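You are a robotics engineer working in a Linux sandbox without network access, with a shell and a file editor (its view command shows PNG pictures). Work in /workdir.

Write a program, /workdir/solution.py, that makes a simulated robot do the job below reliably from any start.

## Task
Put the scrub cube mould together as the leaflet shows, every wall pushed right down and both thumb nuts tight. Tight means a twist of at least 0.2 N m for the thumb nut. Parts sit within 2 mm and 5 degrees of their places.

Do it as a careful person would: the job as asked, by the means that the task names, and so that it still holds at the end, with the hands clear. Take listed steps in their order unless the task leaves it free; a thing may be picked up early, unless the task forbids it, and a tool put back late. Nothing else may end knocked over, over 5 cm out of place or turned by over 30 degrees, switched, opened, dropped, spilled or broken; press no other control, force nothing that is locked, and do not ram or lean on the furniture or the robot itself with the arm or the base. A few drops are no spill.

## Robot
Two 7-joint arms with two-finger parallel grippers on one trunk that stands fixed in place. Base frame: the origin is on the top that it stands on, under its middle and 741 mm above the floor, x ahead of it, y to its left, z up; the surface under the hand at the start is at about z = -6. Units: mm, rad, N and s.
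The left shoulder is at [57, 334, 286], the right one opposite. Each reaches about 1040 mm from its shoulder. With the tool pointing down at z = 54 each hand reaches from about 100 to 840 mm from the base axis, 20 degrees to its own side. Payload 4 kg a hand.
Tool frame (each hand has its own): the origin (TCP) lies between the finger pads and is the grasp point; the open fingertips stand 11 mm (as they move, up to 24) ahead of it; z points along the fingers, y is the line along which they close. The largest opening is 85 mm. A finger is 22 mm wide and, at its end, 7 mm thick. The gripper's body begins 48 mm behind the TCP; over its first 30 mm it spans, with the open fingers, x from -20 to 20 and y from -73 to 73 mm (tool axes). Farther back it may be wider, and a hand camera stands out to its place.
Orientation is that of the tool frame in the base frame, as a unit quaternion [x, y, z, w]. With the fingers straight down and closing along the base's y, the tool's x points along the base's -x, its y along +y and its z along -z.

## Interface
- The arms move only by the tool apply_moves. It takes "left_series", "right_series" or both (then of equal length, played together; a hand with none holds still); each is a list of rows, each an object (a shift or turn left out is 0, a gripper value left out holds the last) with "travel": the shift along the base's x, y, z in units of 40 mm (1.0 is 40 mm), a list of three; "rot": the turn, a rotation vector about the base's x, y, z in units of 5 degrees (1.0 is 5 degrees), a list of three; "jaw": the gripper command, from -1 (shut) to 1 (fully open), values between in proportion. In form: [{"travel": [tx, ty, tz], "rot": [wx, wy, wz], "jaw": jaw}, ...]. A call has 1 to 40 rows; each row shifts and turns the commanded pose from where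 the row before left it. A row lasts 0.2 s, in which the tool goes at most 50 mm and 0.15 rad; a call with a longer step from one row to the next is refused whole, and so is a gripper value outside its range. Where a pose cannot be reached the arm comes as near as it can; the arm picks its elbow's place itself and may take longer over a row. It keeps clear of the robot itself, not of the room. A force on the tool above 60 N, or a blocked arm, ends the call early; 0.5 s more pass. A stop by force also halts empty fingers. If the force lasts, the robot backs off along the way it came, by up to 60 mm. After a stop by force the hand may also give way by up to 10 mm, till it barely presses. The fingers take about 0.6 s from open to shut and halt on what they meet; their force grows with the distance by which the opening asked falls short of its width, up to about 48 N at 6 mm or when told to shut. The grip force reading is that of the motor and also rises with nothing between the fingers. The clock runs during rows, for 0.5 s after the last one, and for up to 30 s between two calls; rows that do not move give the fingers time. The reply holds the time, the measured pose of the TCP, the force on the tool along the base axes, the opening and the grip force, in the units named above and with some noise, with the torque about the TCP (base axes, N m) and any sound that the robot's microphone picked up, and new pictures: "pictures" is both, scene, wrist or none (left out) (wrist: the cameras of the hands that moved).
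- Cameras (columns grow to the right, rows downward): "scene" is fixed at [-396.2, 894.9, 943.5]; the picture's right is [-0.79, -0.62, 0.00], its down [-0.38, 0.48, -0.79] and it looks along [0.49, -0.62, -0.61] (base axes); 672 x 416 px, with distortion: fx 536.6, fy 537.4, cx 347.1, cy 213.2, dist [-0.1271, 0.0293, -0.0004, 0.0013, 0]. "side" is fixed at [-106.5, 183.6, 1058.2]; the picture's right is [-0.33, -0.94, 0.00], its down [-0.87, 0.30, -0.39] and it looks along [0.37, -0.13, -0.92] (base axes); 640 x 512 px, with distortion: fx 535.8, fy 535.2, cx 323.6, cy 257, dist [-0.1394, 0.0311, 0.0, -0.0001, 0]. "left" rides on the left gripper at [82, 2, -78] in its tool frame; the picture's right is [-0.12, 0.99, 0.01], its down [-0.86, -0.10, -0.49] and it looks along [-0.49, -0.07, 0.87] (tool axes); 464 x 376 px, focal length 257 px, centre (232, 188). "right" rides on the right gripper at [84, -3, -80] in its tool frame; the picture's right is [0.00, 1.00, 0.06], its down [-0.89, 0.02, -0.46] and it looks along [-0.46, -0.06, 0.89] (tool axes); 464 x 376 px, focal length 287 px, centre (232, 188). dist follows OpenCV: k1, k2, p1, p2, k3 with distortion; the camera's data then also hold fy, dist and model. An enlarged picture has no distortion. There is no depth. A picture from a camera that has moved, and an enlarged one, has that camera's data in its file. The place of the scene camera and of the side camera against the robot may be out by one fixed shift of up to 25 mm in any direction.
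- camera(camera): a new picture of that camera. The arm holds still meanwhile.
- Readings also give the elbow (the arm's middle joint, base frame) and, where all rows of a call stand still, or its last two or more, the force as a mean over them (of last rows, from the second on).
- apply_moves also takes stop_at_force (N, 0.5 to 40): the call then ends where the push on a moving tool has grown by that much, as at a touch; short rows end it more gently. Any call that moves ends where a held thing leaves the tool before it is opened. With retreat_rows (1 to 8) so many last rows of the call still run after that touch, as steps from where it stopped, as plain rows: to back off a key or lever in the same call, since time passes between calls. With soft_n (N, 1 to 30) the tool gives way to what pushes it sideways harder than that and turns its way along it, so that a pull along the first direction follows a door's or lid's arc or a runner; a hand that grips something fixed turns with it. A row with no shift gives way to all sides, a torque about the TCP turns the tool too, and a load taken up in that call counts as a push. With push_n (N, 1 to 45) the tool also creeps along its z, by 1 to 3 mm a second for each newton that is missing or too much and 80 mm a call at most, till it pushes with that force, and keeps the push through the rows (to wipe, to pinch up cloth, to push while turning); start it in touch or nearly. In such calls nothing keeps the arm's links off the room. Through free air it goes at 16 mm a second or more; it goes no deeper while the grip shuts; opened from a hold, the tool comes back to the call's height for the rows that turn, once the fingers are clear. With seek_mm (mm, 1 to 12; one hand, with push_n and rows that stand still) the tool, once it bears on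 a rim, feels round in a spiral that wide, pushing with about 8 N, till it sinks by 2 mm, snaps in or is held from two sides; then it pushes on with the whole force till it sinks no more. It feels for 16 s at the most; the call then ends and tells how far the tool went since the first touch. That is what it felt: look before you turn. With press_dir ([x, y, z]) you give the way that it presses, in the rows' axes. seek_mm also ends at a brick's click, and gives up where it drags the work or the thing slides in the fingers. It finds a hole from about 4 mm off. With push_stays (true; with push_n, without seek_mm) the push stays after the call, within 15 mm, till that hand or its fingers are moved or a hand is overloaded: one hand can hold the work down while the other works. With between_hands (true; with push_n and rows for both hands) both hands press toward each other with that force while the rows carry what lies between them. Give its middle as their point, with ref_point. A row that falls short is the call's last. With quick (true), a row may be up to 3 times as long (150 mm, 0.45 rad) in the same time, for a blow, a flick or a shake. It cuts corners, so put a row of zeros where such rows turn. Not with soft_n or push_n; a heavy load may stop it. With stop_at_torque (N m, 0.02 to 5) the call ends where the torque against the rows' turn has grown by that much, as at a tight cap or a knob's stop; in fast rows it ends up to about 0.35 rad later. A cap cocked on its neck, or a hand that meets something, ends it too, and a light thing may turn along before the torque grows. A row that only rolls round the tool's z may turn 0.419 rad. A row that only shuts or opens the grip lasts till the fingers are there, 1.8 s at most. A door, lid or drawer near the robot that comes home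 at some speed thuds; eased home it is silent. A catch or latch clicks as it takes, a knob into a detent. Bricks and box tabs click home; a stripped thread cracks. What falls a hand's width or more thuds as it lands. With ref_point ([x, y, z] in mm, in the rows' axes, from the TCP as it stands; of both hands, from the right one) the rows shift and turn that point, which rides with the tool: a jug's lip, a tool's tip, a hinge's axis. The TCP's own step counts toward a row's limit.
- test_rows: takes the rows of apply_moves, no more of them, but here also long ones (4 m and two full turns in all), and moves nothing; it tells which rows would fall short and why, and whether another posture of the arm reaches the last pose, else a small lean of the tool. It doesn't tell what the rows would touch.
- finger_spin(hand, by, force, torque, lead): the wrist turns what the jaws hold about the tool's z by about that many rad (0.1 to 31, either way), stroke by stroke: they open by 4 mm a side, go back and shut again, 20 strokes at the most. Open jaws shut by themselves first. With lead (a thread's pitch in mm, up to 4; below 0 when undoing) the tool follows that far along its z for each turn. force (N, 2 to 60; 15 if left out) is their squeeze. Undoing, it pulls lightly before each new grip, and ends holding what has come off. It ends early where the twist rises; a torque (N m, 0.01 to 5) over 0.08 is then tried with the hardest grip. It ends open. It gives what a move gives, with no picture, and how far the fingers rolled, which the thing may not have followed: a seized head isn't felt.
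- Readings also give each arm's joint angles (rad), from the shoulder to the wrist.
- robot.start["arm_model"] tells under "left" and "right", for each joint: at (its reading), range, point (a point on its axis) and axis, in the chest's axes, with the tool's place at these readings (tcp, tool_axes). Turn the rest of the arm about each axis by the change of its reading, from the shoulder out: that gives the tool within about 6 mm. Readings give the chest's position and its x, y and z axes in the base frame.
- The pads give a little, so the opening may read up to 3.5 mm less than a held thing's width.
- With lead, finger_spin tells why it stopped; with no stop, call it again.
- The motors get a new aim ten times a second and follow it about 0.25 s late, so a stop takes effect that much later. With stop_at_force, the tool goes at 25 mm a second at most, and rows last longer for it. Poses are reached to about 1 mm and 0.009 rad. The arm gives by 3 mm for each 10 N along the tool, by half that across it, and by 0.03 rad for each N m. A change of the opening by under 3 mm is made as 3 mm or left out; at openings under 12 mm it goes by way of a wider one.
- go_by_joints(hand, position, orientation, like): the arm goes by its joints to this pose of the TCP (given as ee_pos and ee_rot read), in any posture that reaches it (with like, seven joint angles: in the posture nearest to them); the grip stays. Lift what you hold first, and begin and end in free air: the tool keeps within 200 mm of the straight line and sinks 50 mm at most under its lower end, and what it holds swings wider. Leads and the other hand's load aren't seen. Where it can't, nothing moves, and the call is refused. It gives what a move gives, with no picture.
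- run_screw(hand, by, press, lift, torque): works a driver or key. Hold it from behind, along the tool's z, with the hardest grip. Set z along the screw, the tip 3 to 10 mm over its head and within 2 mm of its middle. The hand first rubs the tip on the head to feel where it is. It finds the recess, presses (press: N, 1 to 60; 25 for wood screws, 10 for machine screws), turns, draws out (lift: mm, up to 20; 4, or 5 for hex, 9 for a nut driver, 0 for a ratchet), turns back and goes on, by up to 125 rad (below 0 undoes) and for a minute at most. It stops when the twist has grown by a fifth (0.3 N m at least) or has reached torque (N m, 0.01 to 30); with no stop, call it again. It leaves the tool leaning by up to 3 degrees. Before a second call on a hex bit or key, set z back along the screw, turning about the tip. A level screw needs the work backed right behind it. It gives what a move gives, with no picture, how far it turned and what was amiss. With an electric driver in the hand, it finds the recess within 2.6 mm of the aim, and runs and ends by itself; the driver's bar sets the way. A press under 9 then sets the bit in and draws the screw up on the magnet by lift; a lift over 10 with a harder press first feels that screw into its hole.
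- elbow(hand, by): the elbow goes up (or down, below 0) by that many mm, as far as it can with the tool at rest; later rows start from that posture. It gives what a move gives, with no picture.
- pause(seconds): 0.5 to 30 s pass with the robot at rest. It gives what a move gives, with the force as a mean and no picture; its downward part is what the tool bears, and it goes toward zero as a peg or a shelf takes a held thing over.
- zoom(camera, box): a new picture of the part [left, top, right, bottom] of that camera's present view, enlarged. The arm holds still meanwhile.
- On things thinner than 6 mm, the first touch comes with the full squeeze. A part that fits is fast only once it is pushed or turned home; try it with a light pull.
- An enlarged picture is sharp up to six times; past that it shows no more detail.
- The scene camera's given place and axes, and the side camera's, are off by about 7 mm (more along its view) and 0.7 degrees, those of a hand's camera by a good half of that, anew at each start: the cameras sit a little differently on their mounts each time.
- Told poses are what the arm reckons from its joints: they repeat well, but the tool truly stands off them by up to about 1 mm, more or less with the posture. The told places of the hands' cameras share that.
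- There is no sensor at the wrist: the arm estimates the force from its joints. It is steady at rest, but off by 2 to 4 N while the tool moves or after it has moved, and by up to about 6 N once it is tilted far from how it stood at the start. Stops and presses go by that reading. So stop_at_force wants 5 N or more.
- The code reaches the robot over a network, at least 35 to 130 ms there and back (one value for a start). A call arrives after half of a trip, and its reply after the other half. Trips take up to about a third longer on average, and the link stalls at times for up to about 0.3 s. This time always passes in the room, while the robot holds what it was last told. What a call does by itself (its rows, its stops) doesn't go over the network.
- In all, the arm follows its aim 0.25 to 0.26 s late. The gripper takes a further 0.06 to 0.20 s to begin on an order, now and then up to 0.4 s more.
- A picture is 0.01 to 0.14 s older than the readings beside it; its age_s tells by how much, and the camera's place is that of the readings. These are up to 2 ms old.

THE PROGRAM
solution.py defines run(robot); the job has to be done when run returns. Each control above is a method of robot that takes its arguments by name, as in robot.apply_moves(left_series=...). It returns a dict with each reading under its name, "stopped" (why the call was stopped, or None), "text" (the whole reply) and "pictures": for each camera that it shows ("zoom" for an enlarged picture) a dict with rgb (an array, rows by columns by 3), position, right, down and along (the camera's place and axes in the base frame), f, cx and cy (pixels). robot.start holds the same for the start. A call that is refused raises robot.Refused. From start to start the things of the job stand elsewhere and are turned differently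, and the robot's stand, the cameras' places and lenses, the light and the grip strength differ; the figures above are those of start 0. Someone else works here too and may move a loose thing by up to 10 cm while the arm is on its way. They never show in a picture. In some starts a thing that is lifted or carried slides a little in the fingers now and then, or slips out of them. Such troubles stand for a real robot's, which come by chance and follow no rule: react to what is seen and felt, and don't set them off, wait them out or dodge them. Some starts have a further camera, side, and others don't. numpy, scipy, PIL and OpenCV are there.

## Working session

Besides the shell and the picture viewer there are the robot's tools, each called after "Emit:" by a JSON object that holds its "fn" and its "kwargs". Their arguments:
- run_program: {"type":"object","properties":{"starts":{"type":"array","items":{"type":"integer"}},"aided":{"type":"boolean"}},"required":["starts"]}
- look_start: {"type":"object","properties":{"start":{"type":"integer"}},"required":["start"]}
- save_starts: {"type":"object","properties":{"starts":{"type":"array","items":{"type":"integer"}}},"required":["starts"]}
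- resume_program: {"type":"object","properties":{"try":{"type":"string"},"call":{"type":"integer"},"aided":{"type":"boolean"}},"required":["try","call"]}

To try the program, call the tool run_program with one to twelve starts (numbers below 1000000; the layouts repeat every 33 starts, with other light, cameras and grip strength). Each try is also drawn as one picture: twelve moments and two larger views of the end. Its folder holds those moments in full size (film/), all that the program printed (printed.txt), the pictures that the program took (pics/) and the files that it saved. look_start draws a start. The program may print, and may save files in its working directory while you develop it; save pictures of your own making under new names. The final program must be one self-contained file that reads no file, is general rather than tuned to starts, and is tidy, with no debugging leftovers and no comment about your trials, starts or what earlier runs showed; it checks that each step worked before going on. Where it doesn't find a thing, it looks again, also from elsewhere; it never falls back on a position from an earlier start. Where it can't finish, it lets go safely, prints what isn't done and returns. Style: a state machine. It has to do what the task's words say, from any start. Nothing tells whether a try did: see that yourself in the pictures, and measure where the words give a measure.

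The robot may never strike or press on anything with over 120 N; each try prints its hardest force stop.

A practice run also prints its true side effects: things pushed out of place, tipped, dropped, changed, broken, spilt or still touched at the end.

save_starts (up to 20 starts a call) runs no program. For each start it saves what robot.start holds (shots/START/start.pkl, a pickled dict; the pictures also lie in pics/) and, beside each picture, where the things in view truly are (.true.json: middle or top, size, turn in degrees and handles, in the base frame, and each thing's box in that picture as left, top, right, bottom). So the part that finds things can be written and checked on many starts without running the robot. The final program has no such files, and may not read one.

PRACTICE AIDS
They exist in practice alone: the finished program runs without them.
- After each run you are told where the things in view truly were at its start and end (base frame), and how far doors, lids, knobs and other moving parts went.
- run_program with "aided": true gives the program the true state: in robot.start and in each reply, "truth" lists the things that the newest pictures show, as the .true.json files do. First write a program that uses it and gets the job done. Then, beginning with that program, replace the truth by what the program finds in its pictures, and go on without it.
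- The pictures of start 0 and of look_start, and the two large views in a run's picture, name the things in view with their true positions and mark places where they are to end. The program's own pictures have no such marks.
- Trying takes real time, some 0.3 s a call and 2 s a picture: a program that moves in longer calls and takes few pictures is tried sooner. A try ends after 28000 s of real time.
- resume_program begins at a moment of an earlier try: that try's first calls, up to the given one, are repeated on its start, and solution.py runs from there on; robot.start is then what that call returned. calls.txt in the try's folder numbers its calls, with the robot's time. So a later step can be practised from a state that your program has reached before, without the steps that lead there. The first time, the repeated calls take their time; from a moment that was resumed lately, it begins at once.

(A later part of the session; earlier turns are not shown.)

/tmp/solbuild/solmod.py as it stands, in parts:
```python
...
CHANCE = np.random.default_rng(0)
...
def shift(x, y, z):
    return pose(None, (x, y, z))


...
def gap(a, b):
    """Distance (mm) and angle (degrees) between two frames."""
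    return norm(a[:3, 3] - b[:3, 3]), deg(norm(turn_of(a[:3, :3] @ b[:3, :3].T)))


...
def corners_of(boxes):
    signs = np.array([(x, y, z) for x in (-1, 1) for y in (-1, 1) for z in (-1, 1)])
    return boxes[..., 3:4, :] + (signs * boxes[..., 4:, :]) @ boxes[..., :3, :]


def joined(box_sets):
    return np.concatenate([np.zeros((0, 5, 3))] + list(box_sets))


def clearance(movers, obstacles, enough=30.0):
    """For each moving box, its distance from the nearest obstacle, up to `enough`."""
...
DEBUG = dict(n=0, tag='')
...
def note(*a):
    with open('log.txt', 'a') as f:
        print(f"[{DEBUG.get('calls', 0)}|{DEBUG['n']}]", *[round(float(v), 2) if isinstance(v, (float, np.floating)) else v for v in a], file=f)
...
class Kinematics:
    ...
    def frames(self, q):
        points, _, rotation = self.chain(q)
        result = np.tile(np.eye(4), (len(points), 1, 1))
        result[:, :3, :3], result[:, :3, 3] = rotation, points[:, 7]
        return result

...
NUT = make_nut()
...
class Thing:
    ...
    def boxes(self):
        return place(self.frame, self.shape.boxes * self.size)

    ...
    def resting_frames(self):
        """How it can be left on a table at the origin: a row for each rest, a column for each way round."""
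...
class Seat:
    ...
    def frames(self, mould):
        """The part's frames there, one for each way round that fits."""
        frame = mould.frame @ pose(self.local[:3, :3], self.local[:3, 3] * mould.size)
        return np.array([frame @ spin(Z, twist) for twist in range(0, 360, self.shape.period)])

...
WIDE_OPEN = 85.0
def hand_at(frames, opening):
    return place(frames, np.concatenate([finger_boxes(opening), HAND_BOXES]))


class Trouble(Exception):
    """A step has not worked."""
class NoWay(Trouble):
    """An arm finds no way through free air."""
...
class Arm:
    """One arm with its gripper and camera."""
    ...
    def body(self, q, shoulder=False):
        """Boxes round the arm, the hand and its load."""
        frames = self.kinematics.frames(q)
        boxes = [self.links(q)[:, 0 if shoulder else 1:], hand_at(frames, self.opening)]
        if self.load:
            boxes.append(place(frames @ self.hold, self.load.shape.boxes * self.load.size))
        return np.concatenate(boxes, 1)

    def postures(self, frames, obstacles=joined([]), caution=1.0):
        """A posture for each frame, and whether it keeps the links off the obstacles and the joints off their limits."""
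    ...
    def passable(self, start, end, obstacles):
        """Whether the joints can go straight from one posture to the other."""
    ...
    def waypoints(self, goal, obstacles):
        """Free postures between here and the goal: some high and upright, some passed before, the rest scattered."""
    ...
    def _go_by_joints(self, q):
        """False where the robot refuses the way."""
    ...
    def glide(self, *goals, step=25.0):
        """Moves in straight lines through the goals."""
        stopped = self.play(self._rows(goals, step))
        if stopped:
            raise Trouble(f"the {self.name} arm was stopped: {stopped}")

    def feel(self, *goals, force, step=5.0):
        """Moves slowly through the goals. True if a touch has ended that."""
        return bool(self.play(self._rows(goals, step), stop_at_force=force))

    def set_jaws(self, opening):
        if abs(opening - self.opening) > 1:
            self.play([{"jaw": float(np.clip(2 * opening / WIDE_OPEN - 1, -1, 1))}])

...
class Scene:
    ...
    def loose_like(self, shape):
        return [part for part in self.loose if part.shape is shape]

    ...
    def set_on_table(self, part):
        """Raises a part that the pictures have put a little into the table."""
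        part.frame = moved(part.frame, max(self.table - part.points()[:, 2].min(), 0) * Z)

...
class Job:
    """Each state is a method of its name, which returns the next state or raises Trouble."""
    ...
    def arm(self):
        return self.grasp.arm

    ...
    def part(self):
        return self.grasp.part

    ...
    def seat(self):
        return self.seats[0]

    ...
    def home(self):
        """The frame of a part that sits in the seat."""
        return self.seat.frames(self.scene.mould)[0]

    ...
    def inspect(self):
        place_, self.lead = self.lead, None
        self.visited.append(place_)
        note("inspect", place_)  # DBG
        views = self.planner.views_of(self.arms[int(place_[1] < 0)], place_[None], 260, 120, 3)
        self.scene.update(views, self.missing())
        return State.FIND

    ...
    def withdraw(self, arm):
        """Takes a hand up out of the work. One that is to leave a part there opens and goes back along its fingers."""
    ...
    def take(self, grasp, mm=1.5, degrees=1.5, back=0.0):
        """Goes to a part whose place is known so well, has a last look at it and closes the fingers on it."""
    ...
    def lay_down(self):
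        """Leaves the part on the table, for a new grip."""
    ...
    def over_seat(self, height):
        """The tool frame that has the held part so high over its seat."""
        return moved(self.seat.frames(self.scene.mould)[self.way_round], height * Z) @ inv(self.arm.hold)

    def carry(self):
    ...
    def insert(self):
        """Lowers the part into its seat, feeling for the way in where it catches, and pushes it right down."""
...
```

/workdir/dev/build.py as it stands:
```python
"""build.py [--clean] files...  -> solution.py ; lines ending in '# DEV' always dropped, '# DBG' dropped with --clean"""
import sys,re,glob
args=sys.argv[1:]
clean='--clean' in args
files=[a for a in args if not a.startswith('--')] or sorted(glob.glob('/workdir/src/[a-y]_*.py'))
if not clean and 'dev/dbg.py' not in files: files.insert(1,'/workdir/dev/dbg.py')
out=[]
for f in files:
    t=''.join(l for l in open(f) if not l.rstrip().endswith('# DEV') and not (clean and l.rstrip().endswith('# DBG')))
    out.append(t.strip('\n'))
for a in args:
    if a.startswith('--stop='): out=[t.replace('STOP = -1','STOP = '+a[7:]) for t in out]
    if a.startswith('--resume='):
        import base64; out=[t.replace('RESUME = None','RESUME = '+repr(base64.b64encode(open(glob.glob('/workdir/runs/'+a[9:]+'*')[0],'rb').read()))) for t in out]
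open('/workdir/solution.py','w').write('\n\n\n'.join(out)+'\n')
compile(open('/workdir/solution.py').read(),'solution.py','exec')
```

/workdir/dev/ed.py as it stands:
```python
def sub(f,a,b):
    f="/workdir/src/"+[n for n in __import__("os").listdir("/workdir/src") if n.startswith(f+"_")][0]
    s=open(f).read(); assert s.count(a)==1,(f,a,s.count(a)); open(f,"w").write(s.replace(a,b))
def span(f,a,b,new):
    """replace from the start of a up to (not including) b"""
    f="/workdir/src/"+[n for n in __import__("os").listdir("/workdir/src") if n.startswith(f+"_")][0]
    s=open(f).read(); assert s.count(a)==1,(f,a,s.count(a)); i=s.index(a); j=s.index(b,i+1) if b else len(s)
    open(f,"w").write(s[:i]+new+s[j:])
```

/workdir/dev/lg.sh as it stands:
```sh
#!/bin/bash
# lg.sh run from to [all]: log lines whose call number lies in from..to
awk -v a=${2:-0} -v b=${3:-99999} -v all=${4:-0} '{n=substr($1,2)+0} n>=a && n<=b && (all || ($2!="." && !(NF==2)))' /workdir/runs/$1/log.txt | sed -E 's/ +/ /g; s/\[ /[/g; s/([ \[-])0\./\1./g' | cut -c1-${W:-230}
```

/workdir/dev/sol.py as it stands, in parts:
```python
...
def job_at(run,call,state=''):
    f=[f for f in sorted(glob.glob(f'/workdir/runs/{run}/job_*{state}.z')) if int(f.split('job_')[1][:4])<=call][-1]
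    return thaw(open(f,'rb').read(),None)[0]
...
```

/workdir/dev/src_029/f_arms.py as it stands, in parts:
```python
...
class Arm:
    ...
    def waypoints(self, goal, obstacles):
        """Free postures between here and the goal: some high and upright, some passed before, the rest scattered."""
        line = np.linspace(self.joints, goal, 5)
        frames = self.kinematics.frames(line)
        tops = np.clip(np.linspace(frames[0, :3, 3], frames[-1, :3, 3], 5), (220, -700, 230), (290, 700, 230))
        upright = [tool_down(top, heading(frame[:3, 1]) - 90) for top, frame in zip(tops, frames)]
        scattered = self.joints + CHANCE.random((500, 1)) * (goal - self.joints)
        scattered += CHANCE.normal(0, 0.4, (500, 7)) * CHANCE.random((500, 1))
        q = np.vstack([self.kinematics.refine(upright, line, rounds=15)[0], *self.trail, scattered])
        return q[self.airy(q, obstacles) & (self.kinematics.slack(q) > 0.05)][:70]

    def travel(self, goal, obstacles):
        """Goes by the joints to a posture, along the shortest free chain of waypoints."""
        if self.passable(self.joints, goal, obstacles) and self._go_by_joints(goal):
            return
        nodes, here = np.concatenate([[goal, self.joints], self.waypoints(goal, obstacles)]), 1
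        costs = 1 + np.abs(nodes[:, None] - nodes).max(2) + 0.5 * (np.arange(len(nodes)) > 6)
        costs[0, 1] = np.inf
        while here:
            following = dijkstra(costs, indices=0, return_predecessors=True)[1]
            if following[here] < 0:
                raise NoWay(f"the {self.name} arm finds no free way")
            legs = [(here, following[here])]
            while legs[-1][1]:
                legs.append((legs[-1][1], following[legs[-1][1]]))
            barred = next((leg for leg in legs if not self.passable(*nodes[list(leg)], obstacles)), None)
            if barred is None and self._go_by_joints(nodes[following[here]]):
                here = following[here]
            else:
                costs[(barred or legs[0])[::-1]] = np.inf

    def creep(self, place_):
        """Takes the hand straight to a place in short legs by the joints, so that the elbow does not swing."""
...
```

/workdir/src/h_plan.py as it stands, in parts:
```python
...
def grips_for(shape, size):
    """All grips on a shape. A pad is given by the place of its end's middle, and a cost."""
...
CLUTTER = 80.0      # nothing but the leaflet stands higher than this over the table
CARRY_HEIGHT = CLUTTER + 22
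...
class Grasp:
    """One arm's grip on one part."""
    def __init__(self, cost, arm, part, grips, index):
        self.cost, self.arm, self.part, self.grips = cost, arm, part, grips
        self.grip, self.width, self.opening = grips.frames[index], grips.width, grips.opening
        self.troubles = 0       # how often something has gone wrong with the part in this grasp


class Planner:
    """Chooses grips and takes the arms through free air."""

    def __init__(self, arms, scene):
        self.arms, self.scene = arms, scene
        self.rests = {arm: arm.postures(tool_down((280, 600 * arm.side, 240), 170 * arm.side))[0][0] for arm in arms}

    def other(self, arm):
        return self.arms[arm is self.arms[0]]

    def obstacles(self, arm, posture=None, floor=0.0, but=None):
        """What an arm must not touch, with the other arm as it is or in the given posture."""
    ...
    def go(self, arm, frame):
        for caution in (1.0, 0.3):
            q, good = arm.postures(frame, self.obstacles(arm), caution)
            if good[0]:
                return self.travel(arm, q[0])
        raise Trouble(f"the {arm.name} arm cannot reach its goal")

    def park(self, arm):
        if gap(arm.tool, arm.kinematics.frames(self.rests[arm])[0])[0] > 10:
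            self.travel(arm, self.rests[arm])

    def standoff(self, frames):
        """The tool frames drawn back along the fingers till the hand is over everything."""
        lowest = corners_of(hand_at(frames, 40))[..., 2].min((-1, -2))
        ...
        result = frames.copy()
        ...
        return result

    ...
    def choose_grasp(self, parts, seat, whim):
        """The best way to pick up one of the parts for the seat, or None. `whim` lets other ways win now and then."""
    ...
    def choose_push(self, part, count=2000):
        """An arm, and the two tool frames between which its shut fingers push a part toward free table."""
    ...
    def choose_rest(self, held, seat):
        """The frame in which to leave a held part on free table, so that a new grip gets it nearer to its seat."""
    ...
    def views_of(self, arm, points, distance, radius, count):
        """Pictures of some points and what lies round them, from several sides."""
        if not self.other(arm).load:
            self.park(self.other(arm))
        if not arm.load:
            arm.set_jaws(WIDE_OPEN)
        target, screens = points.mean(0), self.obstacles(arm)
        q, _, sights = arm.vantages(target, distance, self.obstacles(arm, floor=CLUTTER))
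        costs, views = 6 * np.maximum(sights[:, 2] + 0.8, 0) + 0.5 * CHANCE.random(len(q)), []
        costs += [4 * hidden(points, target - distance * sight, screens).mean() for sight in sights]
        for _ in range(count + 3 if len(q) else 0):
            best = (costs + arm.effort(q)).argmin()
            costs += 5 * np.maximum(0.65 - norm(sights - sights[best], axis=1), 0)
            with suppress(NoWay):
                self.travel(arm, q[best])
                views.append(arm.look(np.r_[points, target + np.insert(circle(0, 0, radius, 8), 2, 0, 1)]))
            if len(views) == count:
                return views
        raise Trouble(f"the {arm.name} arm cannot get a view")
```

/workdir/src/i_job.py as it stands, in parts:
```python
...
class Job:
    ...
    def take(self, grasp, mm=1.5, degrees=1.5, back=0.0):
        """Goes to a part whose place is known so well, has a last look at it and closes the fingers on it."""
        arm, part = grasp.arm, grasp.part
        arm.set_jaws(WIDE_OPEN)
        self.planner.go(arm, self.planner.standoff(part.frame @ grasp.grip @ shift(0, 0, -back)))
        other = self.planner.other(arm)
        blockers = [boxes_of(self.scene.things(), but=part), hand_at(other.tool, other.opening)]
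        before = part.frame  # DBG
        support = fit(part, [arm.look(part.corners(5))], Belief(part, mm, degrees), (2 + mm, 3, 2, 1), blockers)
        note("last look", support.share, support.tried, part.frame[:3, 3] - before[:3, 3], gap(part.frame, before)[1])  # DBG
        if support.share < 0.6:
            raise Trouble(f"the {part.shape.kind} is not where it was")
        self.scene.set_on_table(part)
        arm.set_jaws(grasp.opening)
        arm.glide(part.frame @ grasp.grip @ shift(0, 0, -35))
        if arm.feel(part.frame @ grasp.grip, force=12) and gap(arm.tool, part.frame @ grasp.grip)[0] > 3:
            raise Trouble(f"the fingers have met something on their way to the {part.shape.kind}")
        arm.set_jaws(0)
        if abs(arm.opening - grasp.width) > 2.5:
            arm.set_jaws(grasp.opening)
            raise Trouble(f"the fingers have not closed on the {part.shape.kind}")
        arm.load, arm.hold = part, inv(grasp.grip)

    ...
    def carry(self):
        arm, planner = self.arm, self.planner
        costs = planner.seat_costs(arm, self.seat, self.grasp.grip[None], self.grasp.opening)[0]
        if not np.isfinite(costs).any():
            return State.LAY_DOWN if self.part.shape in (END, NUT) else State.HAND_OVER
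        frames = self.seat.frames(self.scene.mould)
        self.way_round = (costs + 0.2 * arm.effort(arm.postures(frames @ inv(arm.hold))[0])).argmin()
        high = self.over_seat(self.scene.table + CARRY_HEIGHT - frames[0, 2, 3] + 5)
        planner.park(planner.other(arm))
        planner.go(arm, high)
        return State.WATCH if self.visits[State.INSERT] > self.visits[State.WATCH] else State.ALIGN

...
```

```bash
cd /workdir && cat > /tmp/e1.py <<'EOF'
import sys; sys.path.insert(0,'/workdir/dev')
from ed import *
sub('h','''        self.troubles = 0       # how often something has gone wrong with the part in this grasp
''','''        self.troubles = 0       # how often something has gone wrong with the part in this grasp

    @property
    def frame(self):
        """The tool frame on the part as it now lies."""
        return self.part.frame @ self.grip

    @property
    def shallow(self):
        """Whether only the very ends of the pads get at the part."""
        return clearance(hand_at(self.frame @ shift(0, 0, -4), self.width - 16)[:2], self.part.boxes()).max() > -1
''')
sub('i','''        arm.glide(part.frame @ grasp.grip @ shift(0, 0, -35))
        if arm.feel(part.frame @ grasp.grip, force=12) and gap(arm.tool, part.frame @ grasp.grip)[0] > 3:
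            raise Trouble(f"the fingers have met something on their way to the {part.shape.kind}")
''','''        arm.glide(grasp.frame @ shift(0, 0, -35))
        if arm.feel(grasp.frame, force=12) and gap(arm.tool, grasp.frame)[0] > 3:
            raise Trouble(f"the fingers have met something on their way to the {part.shape.kind}")
        if grasp.shallow:
            arm.feel(grasp.frame @ shift(0, 0, 2.5), force=5, step=0.7)
''')
sub('i','self.planner.standoff(part.frame @ grasp.grip @ shift(0, 0, -back))','self.planner.standoff(grasp.frame @ shift(0, 0, -back))')
EOF
python /tmp/e1.py; cat > dev/x_flip.py <<'EOF'
"""practice hook: turns the first nut upside down, then lets the program go on"""
_pick = Job.pick
def pick(self):
    if self.seat.shape is NUT and not DEBUG.get('flipped'):
        DEBUG['flipped'] = 1
        rests, kinds = NUT.rests, grips_for(NUT, self.scene.loose[0].size)
        saved = [(g.costs, g.regrip_costs) for g in kinds]
        others = self.scene.loose[1:]
        for roll, want in ((90, -0.75), (180, 0.75)):
            NUT.rests = {roll: 0}
            nut = [p for p in self.scene.loose if p not in others][0]
            for g, (c, r) in zip(kinds, saved):
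                ups, hs = np.split(nut.resting_frames()[:, :, 2].reshape(-1, 4).T, [3])
                ok = ((corners_of(hand_at(g.frames, g.opening)) @ ups).min((1, 2)) + hs > -2.4).any(1)
                g.costs, g.regrip_costs = c + 60 * np.abs(g.frames[:, 2, 2] - want) + 50 * ~ok, r * 0
            self.grasp = self.planner.choose_grasp([nut], self.seat, 0)
            self.scene.loose.remove(nut); self.planner.park(self.helper); self.take(self.grasp); self.withdraw(self.arm)
            self.lay_down(); self.inspect()
        NUT.rests = rests
        for g, (c, r) in zip(kinds, saved):
            g.costs, g.regrip_costs = c, r
        self.scene.loose = [p for p in self.scene.loose if p not in others]
        note("TEST flipped")
    return _pick(self)
def steady(self):
    raise Enough
Job.pick, Job.steady = pick, steady
EOF
ls runs/029_start120/job_029*; python dev/build.py --resume=029_start120/job_0293_PICK src/[a-y]_*.py dev/x_flip.py
```

```text
runs/029_start120/job_0293_FIND.z
runs/029_start120/job_0293_PICK.z
```

Emit:
{"fn": "resume_program", "kwargs": {"try": "029_start120", "call": 293}}

```text
start 120: the program ran to its end; ended at 910 s after 140 calls; force stops 0; side effects: mould nut1 is still touched; picture: runs/030_start120/film.png
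truly, at the start (base frame, mm): mould base middle [250.0, -91.0, 30.0], turned -75.0 degrees; side wall middle [319.0, 278.0, 25.0], turned 87.0 degrees; long divider middle [277.0, 280.0, 25.0], turned 87.0 degrees; side wall middle [361.0, 276.0, 25.0], turned 87.0 degrees; cross divider middle [271.0, -277.0, 29.0], turned 172.0 degrees; cross divider middle [265.0, -312.0, 29.0], turned 171.0 degrees; cross divider middle [281.0, -338.0, 29.0], turned -178.0 degrees; end wall middle [282.0, -396.0, 21.0], turned -178.0 degrees; end wall middle [284.0, -458.0, 21.0], turned -178.0 degrees; thumb nut middle [214.0, 298.0, 10.0], turned 136.0 degrees; thumb nut middle [262.0, 199.0, 10.0], turned -60.0 degrees; mould leaflet middle [547.0, -184.0, 128.0], turned -100.0 degrees; divider board middle [281.0, -357.0, 14.0], turned -88.0 degrees; lilac sampler box left front ear middle [501.0, -50.0, 661.0], turned to -0.0 degrees (shut 90.0, open 0.0); lilac sampler box left side middle [501.0, 35.0, 661.0], turned to 0.0 degrees (shut 90.0, open 0.0); lilac sampler box left back ear middle [501.0, 118.0, 661.0], turned to 0.0 degrees (shut 90.0, open 0.0)
truly, at the end (base frame, mm): mould base middle [250.0, -91.0, 30.0], turned -75.0 degrees; side wall middle [217.0, -100.0, 29.0], turned -75.0 degrees; long divider middle [250.0, -91.0, 29.0], turned 105.0 degrees; side wall middle [284.0, -82.0, 29.0], turned 105.0 degrees; cross divider middle [242.0, -61.0, 40.0], turned 16.0 degrees; cross divider middle [250.0, -91.0, 40.0], turned -165.0 degrees; cross divider middle [259.0, -121.0, 40.0], turned -164.0 degrees; end wall middle [229.0, -13.0, 32.0], turned 15.0 degrees; end wall middle [272.0, -168.0, 32.0], turned -164.0 degrees; thumb nut middle [214.0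, 298.0, 10.0], turned 136.0 degrees; thumb nut middle [443.0, 127.0, 107.0], turned -164.0 degrees; wall board middle [291.0, 280.0, 3.0], turned -93.0 degrees; mould leaflet middle [547.0, -184.0, 128.0], turned -100.0 degrees; divider board middle [281.0, -357.0, 14.0], turned -88.0 degrees; washcloth middle [324.0, 522.0, 13.0], its own corners [[222.0, 527.0, -2.0], [314.0, 465.0, -2.0], [488.0, 560.0, -2.0], [276.0, 621.0, 0.0]], 38% lying open
truly, parts that move: lilac sampler box left front ear turns from 90 (shut) to 0 (open) degrees: -0 at the start, -0 to -0 on the way, -0 at the end; lilac sampler box left side turns from 90 (shut) to 0 (open) degrees: 0 at the start, 0 to 0 on the way, 0 at the end; lilac sampler box left back ear turns from 90 (shut) to 0 (open) degrees: 0 at the start, 0 to 0 on the way, 0 at the end; lilac sampler box left lid wing turns from 90 (shut) to 0 (open) degrees: 0 at the start, 0 to 0 on the way, 0 at the end
pick: there is no place to lay the thumb nut down
carry: the left arm finds no free way
carry: the left arm finds no free way
lay_down: there is no place to lay the thumb nut down
lay_down: there is no place to lay the thumb nut down
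lay_down: there is no place to lay the thumb nut down
lay_down: there is no place to lay the thumb nut down
lay_down: there is no place to lay the thumb nut down
lay_down: there is no place to lay the thumb nut down
Not done: thumb nut, thumb nut
give_up: there is no place to lay the thumb nut down
```

```bash
cd /workdir; python dev/story.py 030_start120 | cut -c1-160; W=120 dev/lg.sh 030_start120 5 13 1 | grep apply; W=140 dev/lg.sh 030_start120 110 135 1 | grep -v "^\[[0-9|]*\] [A-Z_]*$" | tail -14
```

```text
0|0 cross l c55 @374,44,-3 g31,22,19 z.0,-1.0,.0 o50 L.90/.7 HO13 L.63/2.9 t-1 ck.84
43|6 end r c42 @285,-458,22 g-0,28,48 z.0,.0,-1.0 o42 L.93/.8 t-0 ck.84
69|11 end r c42 @283,-396,22 g0,30,48 z0,-.2,-1.0 o42 L.94/.9 t-0 ck.86 L.67/1.2 laid110 L.82/1.0 !132 there is no place to lay t !133 left arm finds no free wa
[6|1] . apply l 635.3 {} [402.8, 59.1, 119.8] F [-.6, .7, .3] Tz .18 w 49.3 
[7|1] . apply l 636.7 {} [403.0, 57.3, 53.6] F [.3, .1, 1.8] Tz .22 w 49.3 
[8|1] . apply l 638.7 {'stop_at_force': 12} [403.9, 58.1, 18.6] F [.2, -.3, 1.9] Tz .08 w 49.3 
[9|1] . apply l 640.1 {'stop_at_force': 5} [403.8, 58.1, 16.6] F [.0, -.5, 1.2] Tz .11 w 49.3 
[10|1] . apply l 641.8 {} [403.8, 57.9, 17.8] F [.4, -1.7, 3.1] Tz -.05 w 37.8 
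[11|1] . apply l 643.2 {} [403.9, 57.7, 36.7] F [1.6, -.2, -1.4] Tz .03 w 37.8 
[12|1] . apply l 644.6 {} [403.7, 57.6, 121.1] F [-.1, .5, -2.4] Tz .24 w 37.8 
[122|20] take in
[122|20] . go_by l 881.8 {} [372.5, 229.1, 135.8] F [.3, -1.5, -.5] Tz .12 w 85.1 .05
[123|20] . go_by l 883.5 {} [474.1, 128.2, 123.5] F [-.6, .3, -1.0] Tz .09 w 85.1 .02
[126|21] last look .82 58 [-.72 .05 -.74] .75
[126|21] . apply l 886.1 {} [473.7, 128.3, 123.9] F [-1.2, -.6, -1.3] Tz -.01 w 37.8 
[127|21] . apply l 887.3 {} [452.3, 124.3, 59.8] F [.1, -1.1, -.7] Tz -.07 w 37.8 
[128|21] . apply l 889.5 {'stop_at_force': 12} [441.8, 122.9, 26.0] F [.9, .1, .9] Tz .28 w 37.8 
[129|21] . apply l 890.7 {} [442.0, 123.3, 26.0] F [-.3, -.1, .2] Tz .1 w 25.3 
[130|21] . apply l 892.1 {} [442.1, 122.6, 46.0] F [-1.3, -.4, -2.7] Tz .17 w 25.3 
[131|21] . apply l 894.3 {} [442.0, 124.5, 127.7] F [-1.3, -.2, -1.5] Tz .06 w 25.3 
[132|21] TROUBLE there is no place to lay the thumb nut down
[133|21] TROUBLE the left arm finds no free way
[134|21] TROUBLE the left arm finds no free way
[135|21] TROUBLE there is no place to lay the thumb nut down
```

```bash
cd /workdir/dev; cat > v.py <<'EOF'
from sol import *
def why(J,arm,frame):
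    P=J.planner; obs=P.obstacles(arm,floor=CLUTTER)
    q,good=arm.postures(frame,P.obstacles(arm)); q=q[0]
    print('from',arm.joints,'to',q,good,frame[:3,3],frame[:3,2])
    for n,p in (('start',arm.joints),('goal',q)):
        b=arm.body(p)[0]; c=clearance(b,obs,30); print(n,c.min(),c.argmin(),len(b),clearance(obs,b,30).argmin())
    W=arm.waypoints(q,obs); print(len(W),sum(arm.passable(arm.joints,w,obs) for w in W),sum(arm.passable(w,q,obs) for w in W))
J=job_at('030_start120',133,'CARRY'); J.planner.go=lambda a,f:why(J,a,f); J.planner.park=lambda a:0; J.carry()
J=job_at('029_start122',344,'STEADY'); J.link.readings['right_gripper_width']=0; why(J,J.helper,J.planner.standoff(J.prop))
J=job_at('026_start115',518,'PICK'); g=J.planner.choose_grasp(J.scene.loose_like(NUT),J.seat,0); why(J,g.arm,J.planner.standoff(g.frame))
EOF
python v.py
```

```text
from [ 0.71  0.73  0.57  1.56 -0.52  1.31 -0.44] to [ 0.64  0.92  0.    1.63 -1.16  1.22 -0.63] [ True] [ 282.39 -166.85  125.99] [-0.61 -0.62 -0.5 ]
start 10.573315100688149 1 21 0
goal -1.4095707428628543 12 21 17
43 28 0
from [-0.83  0.17  0.06  1.9  -0.01  1.07  1.07] to [ 1.53  0.34 -0.    2.2   0.47  0.51 -1.4 ] [ True] [142.44  28.82 123.99] [ 0.22  0.13 -0.97]
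start 30.0 0 17 0
goal 20.528572247640568 2 17 17
70 64 3
from [ 1.02  0.48 -0.02  1.66  0.1   1.35  0.23] to [ 1.29  0.93 -0.    1.05 -0.31  0.91 -2.29] [ True] [180.03 367.87 119.66] [-0.16  0.31 -0.94]
start 30.0 0 17 0
goal -1.049318645224389 7 17 11
70 70 0
```

```bash
cd /workdir && cat > /tmp/e1.py <<'EOF'
import sys; sys.path.insert(0,'/workdir/dev')
from ed import *
sub('f','''        """Goes by the joints to a posture, along the shortest free chain of waypoints."""
        if self.passable(self.joints, goal, obstacles) and self._go_by_joints(goal):
            return
''','''        """Goes by the joints to a posture, straight if that way is free."""
        if self.passable(self.joints, goal, obstacles) and self._go_by_joints(goal):
            return
        if not any(self._go_round(goal, obstacles) for _ in range(3)):
            raise NoWay(f"the {self.name} arm finds no free way")

    def _go_round(self, goal, obstacles):
        """Goes along the shortest free chain of some waypoints. False if there is none."""
''')
sub('f','''            if following[here] < 0:
                raise NoWay(f"the {self.name} arm finds no free way")
''','''            if following[here] < 0:
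                return False
''')
sub('f','''                costs[(barred or legs[0])[::-1]] = np.inf
''','''                costs[(barred or legs[0])[::-1]] = np.inf
        return True
''')
sub('f','scattered = self.joints + CHANCE.random((500, 1)) * (goal - self.joints)','scattered = self.joints + CHANCE.beta(0.6, 0.6, (500, 1)) * (goal - self.joints)')
sub('i','''        high = self.over_seat(self.scene.table + CARRY_HEIGHT - frames[0, 2, 3] + 5)
        planner.park(planner.other(arm))
        planner.go(arm, high)
''','''        lowest = min(corners_of(hand_at(self.over_seat(0), arm.opening))[..., 2].min(), self.home[2, 3])
        planner.park(self.helper)
        planner.go(arm, self.over_seat(self.scene.table + CARRY_HEIGHT - lowest + 5))
''')
span('i','''        arm.set_jaws(WIDE_OPEN)
        self.planner.go(arm, self.planner.standoff(grasp.frame''','''        other = self.planner.other(arm)''','''        near = self.planner.standoff(grasp.frame @ shift(0, 0, -back))
        roomy = clearance(hand_at(near, WIDE_OPEN), self.planner.obstacles(arm)).min() > 10
        arm.set_jaws(WIDE_OPEN if roomy else grasp.opening)
        self.planner.go(arm, near)
''')
EOF
python /tmp/e1.py; cd dev; cat > v.py <<'EOF'
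from sol import *
J=job_at('030_start120',135,'LAY_DOWN'); print(J.grasp.grip[:3,2:].T); f=J.planner.choose_rest(J.grasp,J.seat); print(f[:3,2:].T)
J=job_at('030_start120',110,'');
EOF
python v.py; W=150 ./lg.sh 030_start120 95 122 | tail -7
```

```text
[[  0.75   0.43  -0.5 ]
 [-10.41  -6.01  23.79]]
[[ -0.81  -0.59   0.  ]
 [326.05  94.44   7.93]]
[96|16] check end wall .86 [.5 .4 -.7] .35 mould [250.2 -90.5 14.2] 105.64
[101|17] last look .67 76 [-.23 1.04 -.6 ] 1.38
[110|17] laid [.24 -.55 2.25] [440.24 119.39 10.1 ] up .0
[112|17] inspect [440.24 119.39 10.1 ]
[122|20] take in thumb [443. 125. 6.] up .73 .96/184;
[122|20] take in
```

```bash
cd /workdir/dev; cat > v.py <<'EOF'
from sol import *
J=job_at('029_start118',632,'NUDGE'); P=J.planner; nut=J.scene.loose[0]; arm=J.arms[0]; J.scene.set_on_table(nut)
obs=P.obstacles(arm,P.rests[P.other(arm)],but=nut)
for grips in grips_for(NUT,nut.size):
    F=nut.frame@grips.frames; F=F[F[:,2,2]<-.45]
    free=clearance(hand_at(F,grips.opening),obs,6).min(1)>.5
    print(len(F),free.sum(),[arm.postures(F[free],obs,c)[1].sum() for c in (1,.3,0)] if free.any() else '')
for c in (1,.3):
    Arm.postures.__defaults__=(joined([]),c)
    g=P.choose_grasp([nut],J.seat,0); print(c,g and (g.cost,g.frame[:3,2],arm.postures(g.frame,obs)[0]))
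    try: a,s,e=P.choose_push(nut); print(s[:3,2:].T,e[:3,3])
    except Trouble as t: print(t)
EOF
python v.py
```

```text
468 0 
468 0 
624 11 [np.int64(0), np.int64(1), np.int64(1)]
624 9 [np.int64(0), np.int64(1), np.int64(1)]
1 None
no hand reaches the thumb nut
0.3 None
no hand reaches the thumb nut
```

```bash
cd /workdir; sed -i 's/(180, 0.75)/(140, 0.0)/' dev/x_flip.py; python dev/build.py --resume=030_start120/job_0096_PICK src/[a-y]_*.py dev/x_flip.py
```

```text
(no output)
```

Emit:
{"fn": "resume_program", "kwargs": {"try": "030_start120", "call": 389}}

```text
start 120: the program ran to its end; ended at 1067 s after 113 calls; force stops 0; side effects: mould nut1 is still touched; picture: runs/031_start120/film.png
truly, at the start (base frame, mm): mould base middle [250.0, -91.0, 30.0], turned -75.0 degrees; side wall middle [319.0, 278.0, 25.0], turned 87.0 degrees; long divider middle [277.0, 280.0, 25.0], turned 87.0 degrees; side wall middle [361.0, 276.0, 25.0], turned 87.0 degrees; cross divider middle [271.0, -277.0, 29.0], turned 172.0 degrees; cross divider middle [265.0, -312.0, 29.0], turned 171.0 degrees; cross divider middle [281.0, -338.0, 29.0], turned -178.0 degrees; end wall middle [282.0, -396.0, 21.0], turned -178.0 degrees; end wall middle [284.0, -458.0, 21.0], turned -178.0 degrees; thumb nut middle [214.0, 298.0, 10.0], turned 136.0 degrees; thumb nut middle [262.0, 199.0, 10.0], turned -60.0 degrees; mould leaflet middle [547.0, -184.0, 128.0], turned -100.0 degrees; divider board middle [281.0, -357.0, 14.0], turned -88.0 degrees; lilac sampler box left front ear middle [501.0, -50.0, 661.0], turned to -0.0 degrees (shut 90.0, open 0.0); lilac sampler box left side middle [501.0, 35.0, 661.0], turned to 0.0 degrees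 (shut 90.0, open 0.0); lilac sampler box left back ear middle [501.0, 118.0, 661.0], turned to 0.0 degrees (shut 90.0, open 0.0)
truly, at the end (base frame, mm): mould base middle [250.0, -91.0, 30.0], turned -75.0 degrees; side wall middle [217.0, -101.0, 29.0], turned -75.0 degrees; long divider middle [250.0, -91.0, 29.0], turned 105.0 degrees; side wall middle [284.0, -82.0, 29.0], turned 106.0 degrees; cross divider middle [242.0, -61.0, 40.0], turned 15.0 degrees; cross divider middle [250.0, -91.0, 40.0], turned -165.0 degrees; cross divider middle [259.0, -121.0, 40.0], turned -164.0 degrees; end wall middle [282.0, -438.0, 32.0], turned -148.0 degrees; end wall middle [272.0, -168.0, 32.0], turned -165.0 degrees; thumb nut middle [214.0, 298.0, 10.0], turned 136.0 degrees; thumb nut middle [274.0, -176.0, 63.0], turned -158.0 degrees; divider board middle [281.0, -357.0, 14.0], turned -88.0 degrees; washcloth middle [324.0, 522.0, 13.0], its own corners [[222.0, 527.0, -2.0], [314.0, 465.0, -2.0], [488.0, 560.0, -2.0], [276.0, 621.0, 0.0]], 38% lying open; mould leaflet middle [547.0, -184.0, 128.0], turned -100.0 degrees; jar lid middle [32.0, 909.0, 214.0], turned -2.0 degrees; scrub jar middle [32.0, 909.0, 189.0], turned -2.0 degrees
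truly, parts that move: lilac sampler box left front ear turns from 90 (shut) to 0 (open) degrees: -0 at the start, -0 to -0 on the way, -0 at the end; lilac sampler box left side turns from 90 (shut) to 0 (open) degrees: 0 at the start, 0 to 0 on the way, 0 at the end; lilac sampler box left back ear turns from 90 (shut) to 0 (open) degrees: 0 at the start, 0 to 0 on the way, 0 at the end
```

```bash
cd /workdir; W=130 dev/lg.sh 031_start120 0 120 | grep -v "take in$\|inspect"
```

```text
[0|0] resumed 805.6 805.1
[5|1] last look .65 76 [-.1 1.18 -.52] 1.45
[14|1] laid [.14 .15 1.85] [440.15 120.19 9.86] up -.0
[27|4] take in thumb [436. 126. 8.] up .01 .89/142;
[30|5] last look .7 81 [-.02 .04 -.05] .25
[39|5] laid [-.35 -.52 .31] [409.62 59.5 9.35] up -.77
[52|8] take in thumb [411. 62. 3.] up -1.00 .82/207;
[52|8] TEST flipped
[52|8] grasp thumb nut left 62.47 [411.38 61.66 3.09] grip [8.17 -4.72 -12.99] [-.43 .25 .87] 37.34
[55|9] last look .75 67 [.32 .61 -.81] 1.2
[65|9] laid [.49 -.02 -.97] [440.36 270.02 6.91] up -.0
[78|12] take in thumb [444. 270. 8.] up -.00 .84/171;
[78|12] grasp thumb nut right 44.62 [444.21 269.7 7.95] grip [. 16.35 19.29] [-. -.87 -.5 ] 37.34
[83|13] last look .74 70 [-.85 .57 -.27] .27
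[93|14] align .79 .79 .05 off [.5 .4 52. ] [.3 -.1 -.8] slid [-.3 .1 .1] [.1 -. .2] mould [249.1 -91.5 14.1]
[96|15] align .76 .77 .06 off [.2 -.5 18.3] [-.3 .1 .7] slid [.1 . -.3] [. -. -.1] mould [250. -91.1 13.9]
[97|15] touch [-.15 .28 3.66]
[106|17] check thumb nut .92 [. .5 4.3] 1.03 mould [250.4 -91.1 14.3] 105.66
[109|18] last look .9 76 [-.44 -.13 -.32] .01
```

```bash
cd /workdir; cat runs/02[169]_*/log.txt | grep -o -i "crack[a-z]*\|thud[a-z]*\|click[a-z]*\|leant on[a-z ]*" | sort | uniq -c; python dev/build.py
```

```text
      4 leant on something
      2 thud
```

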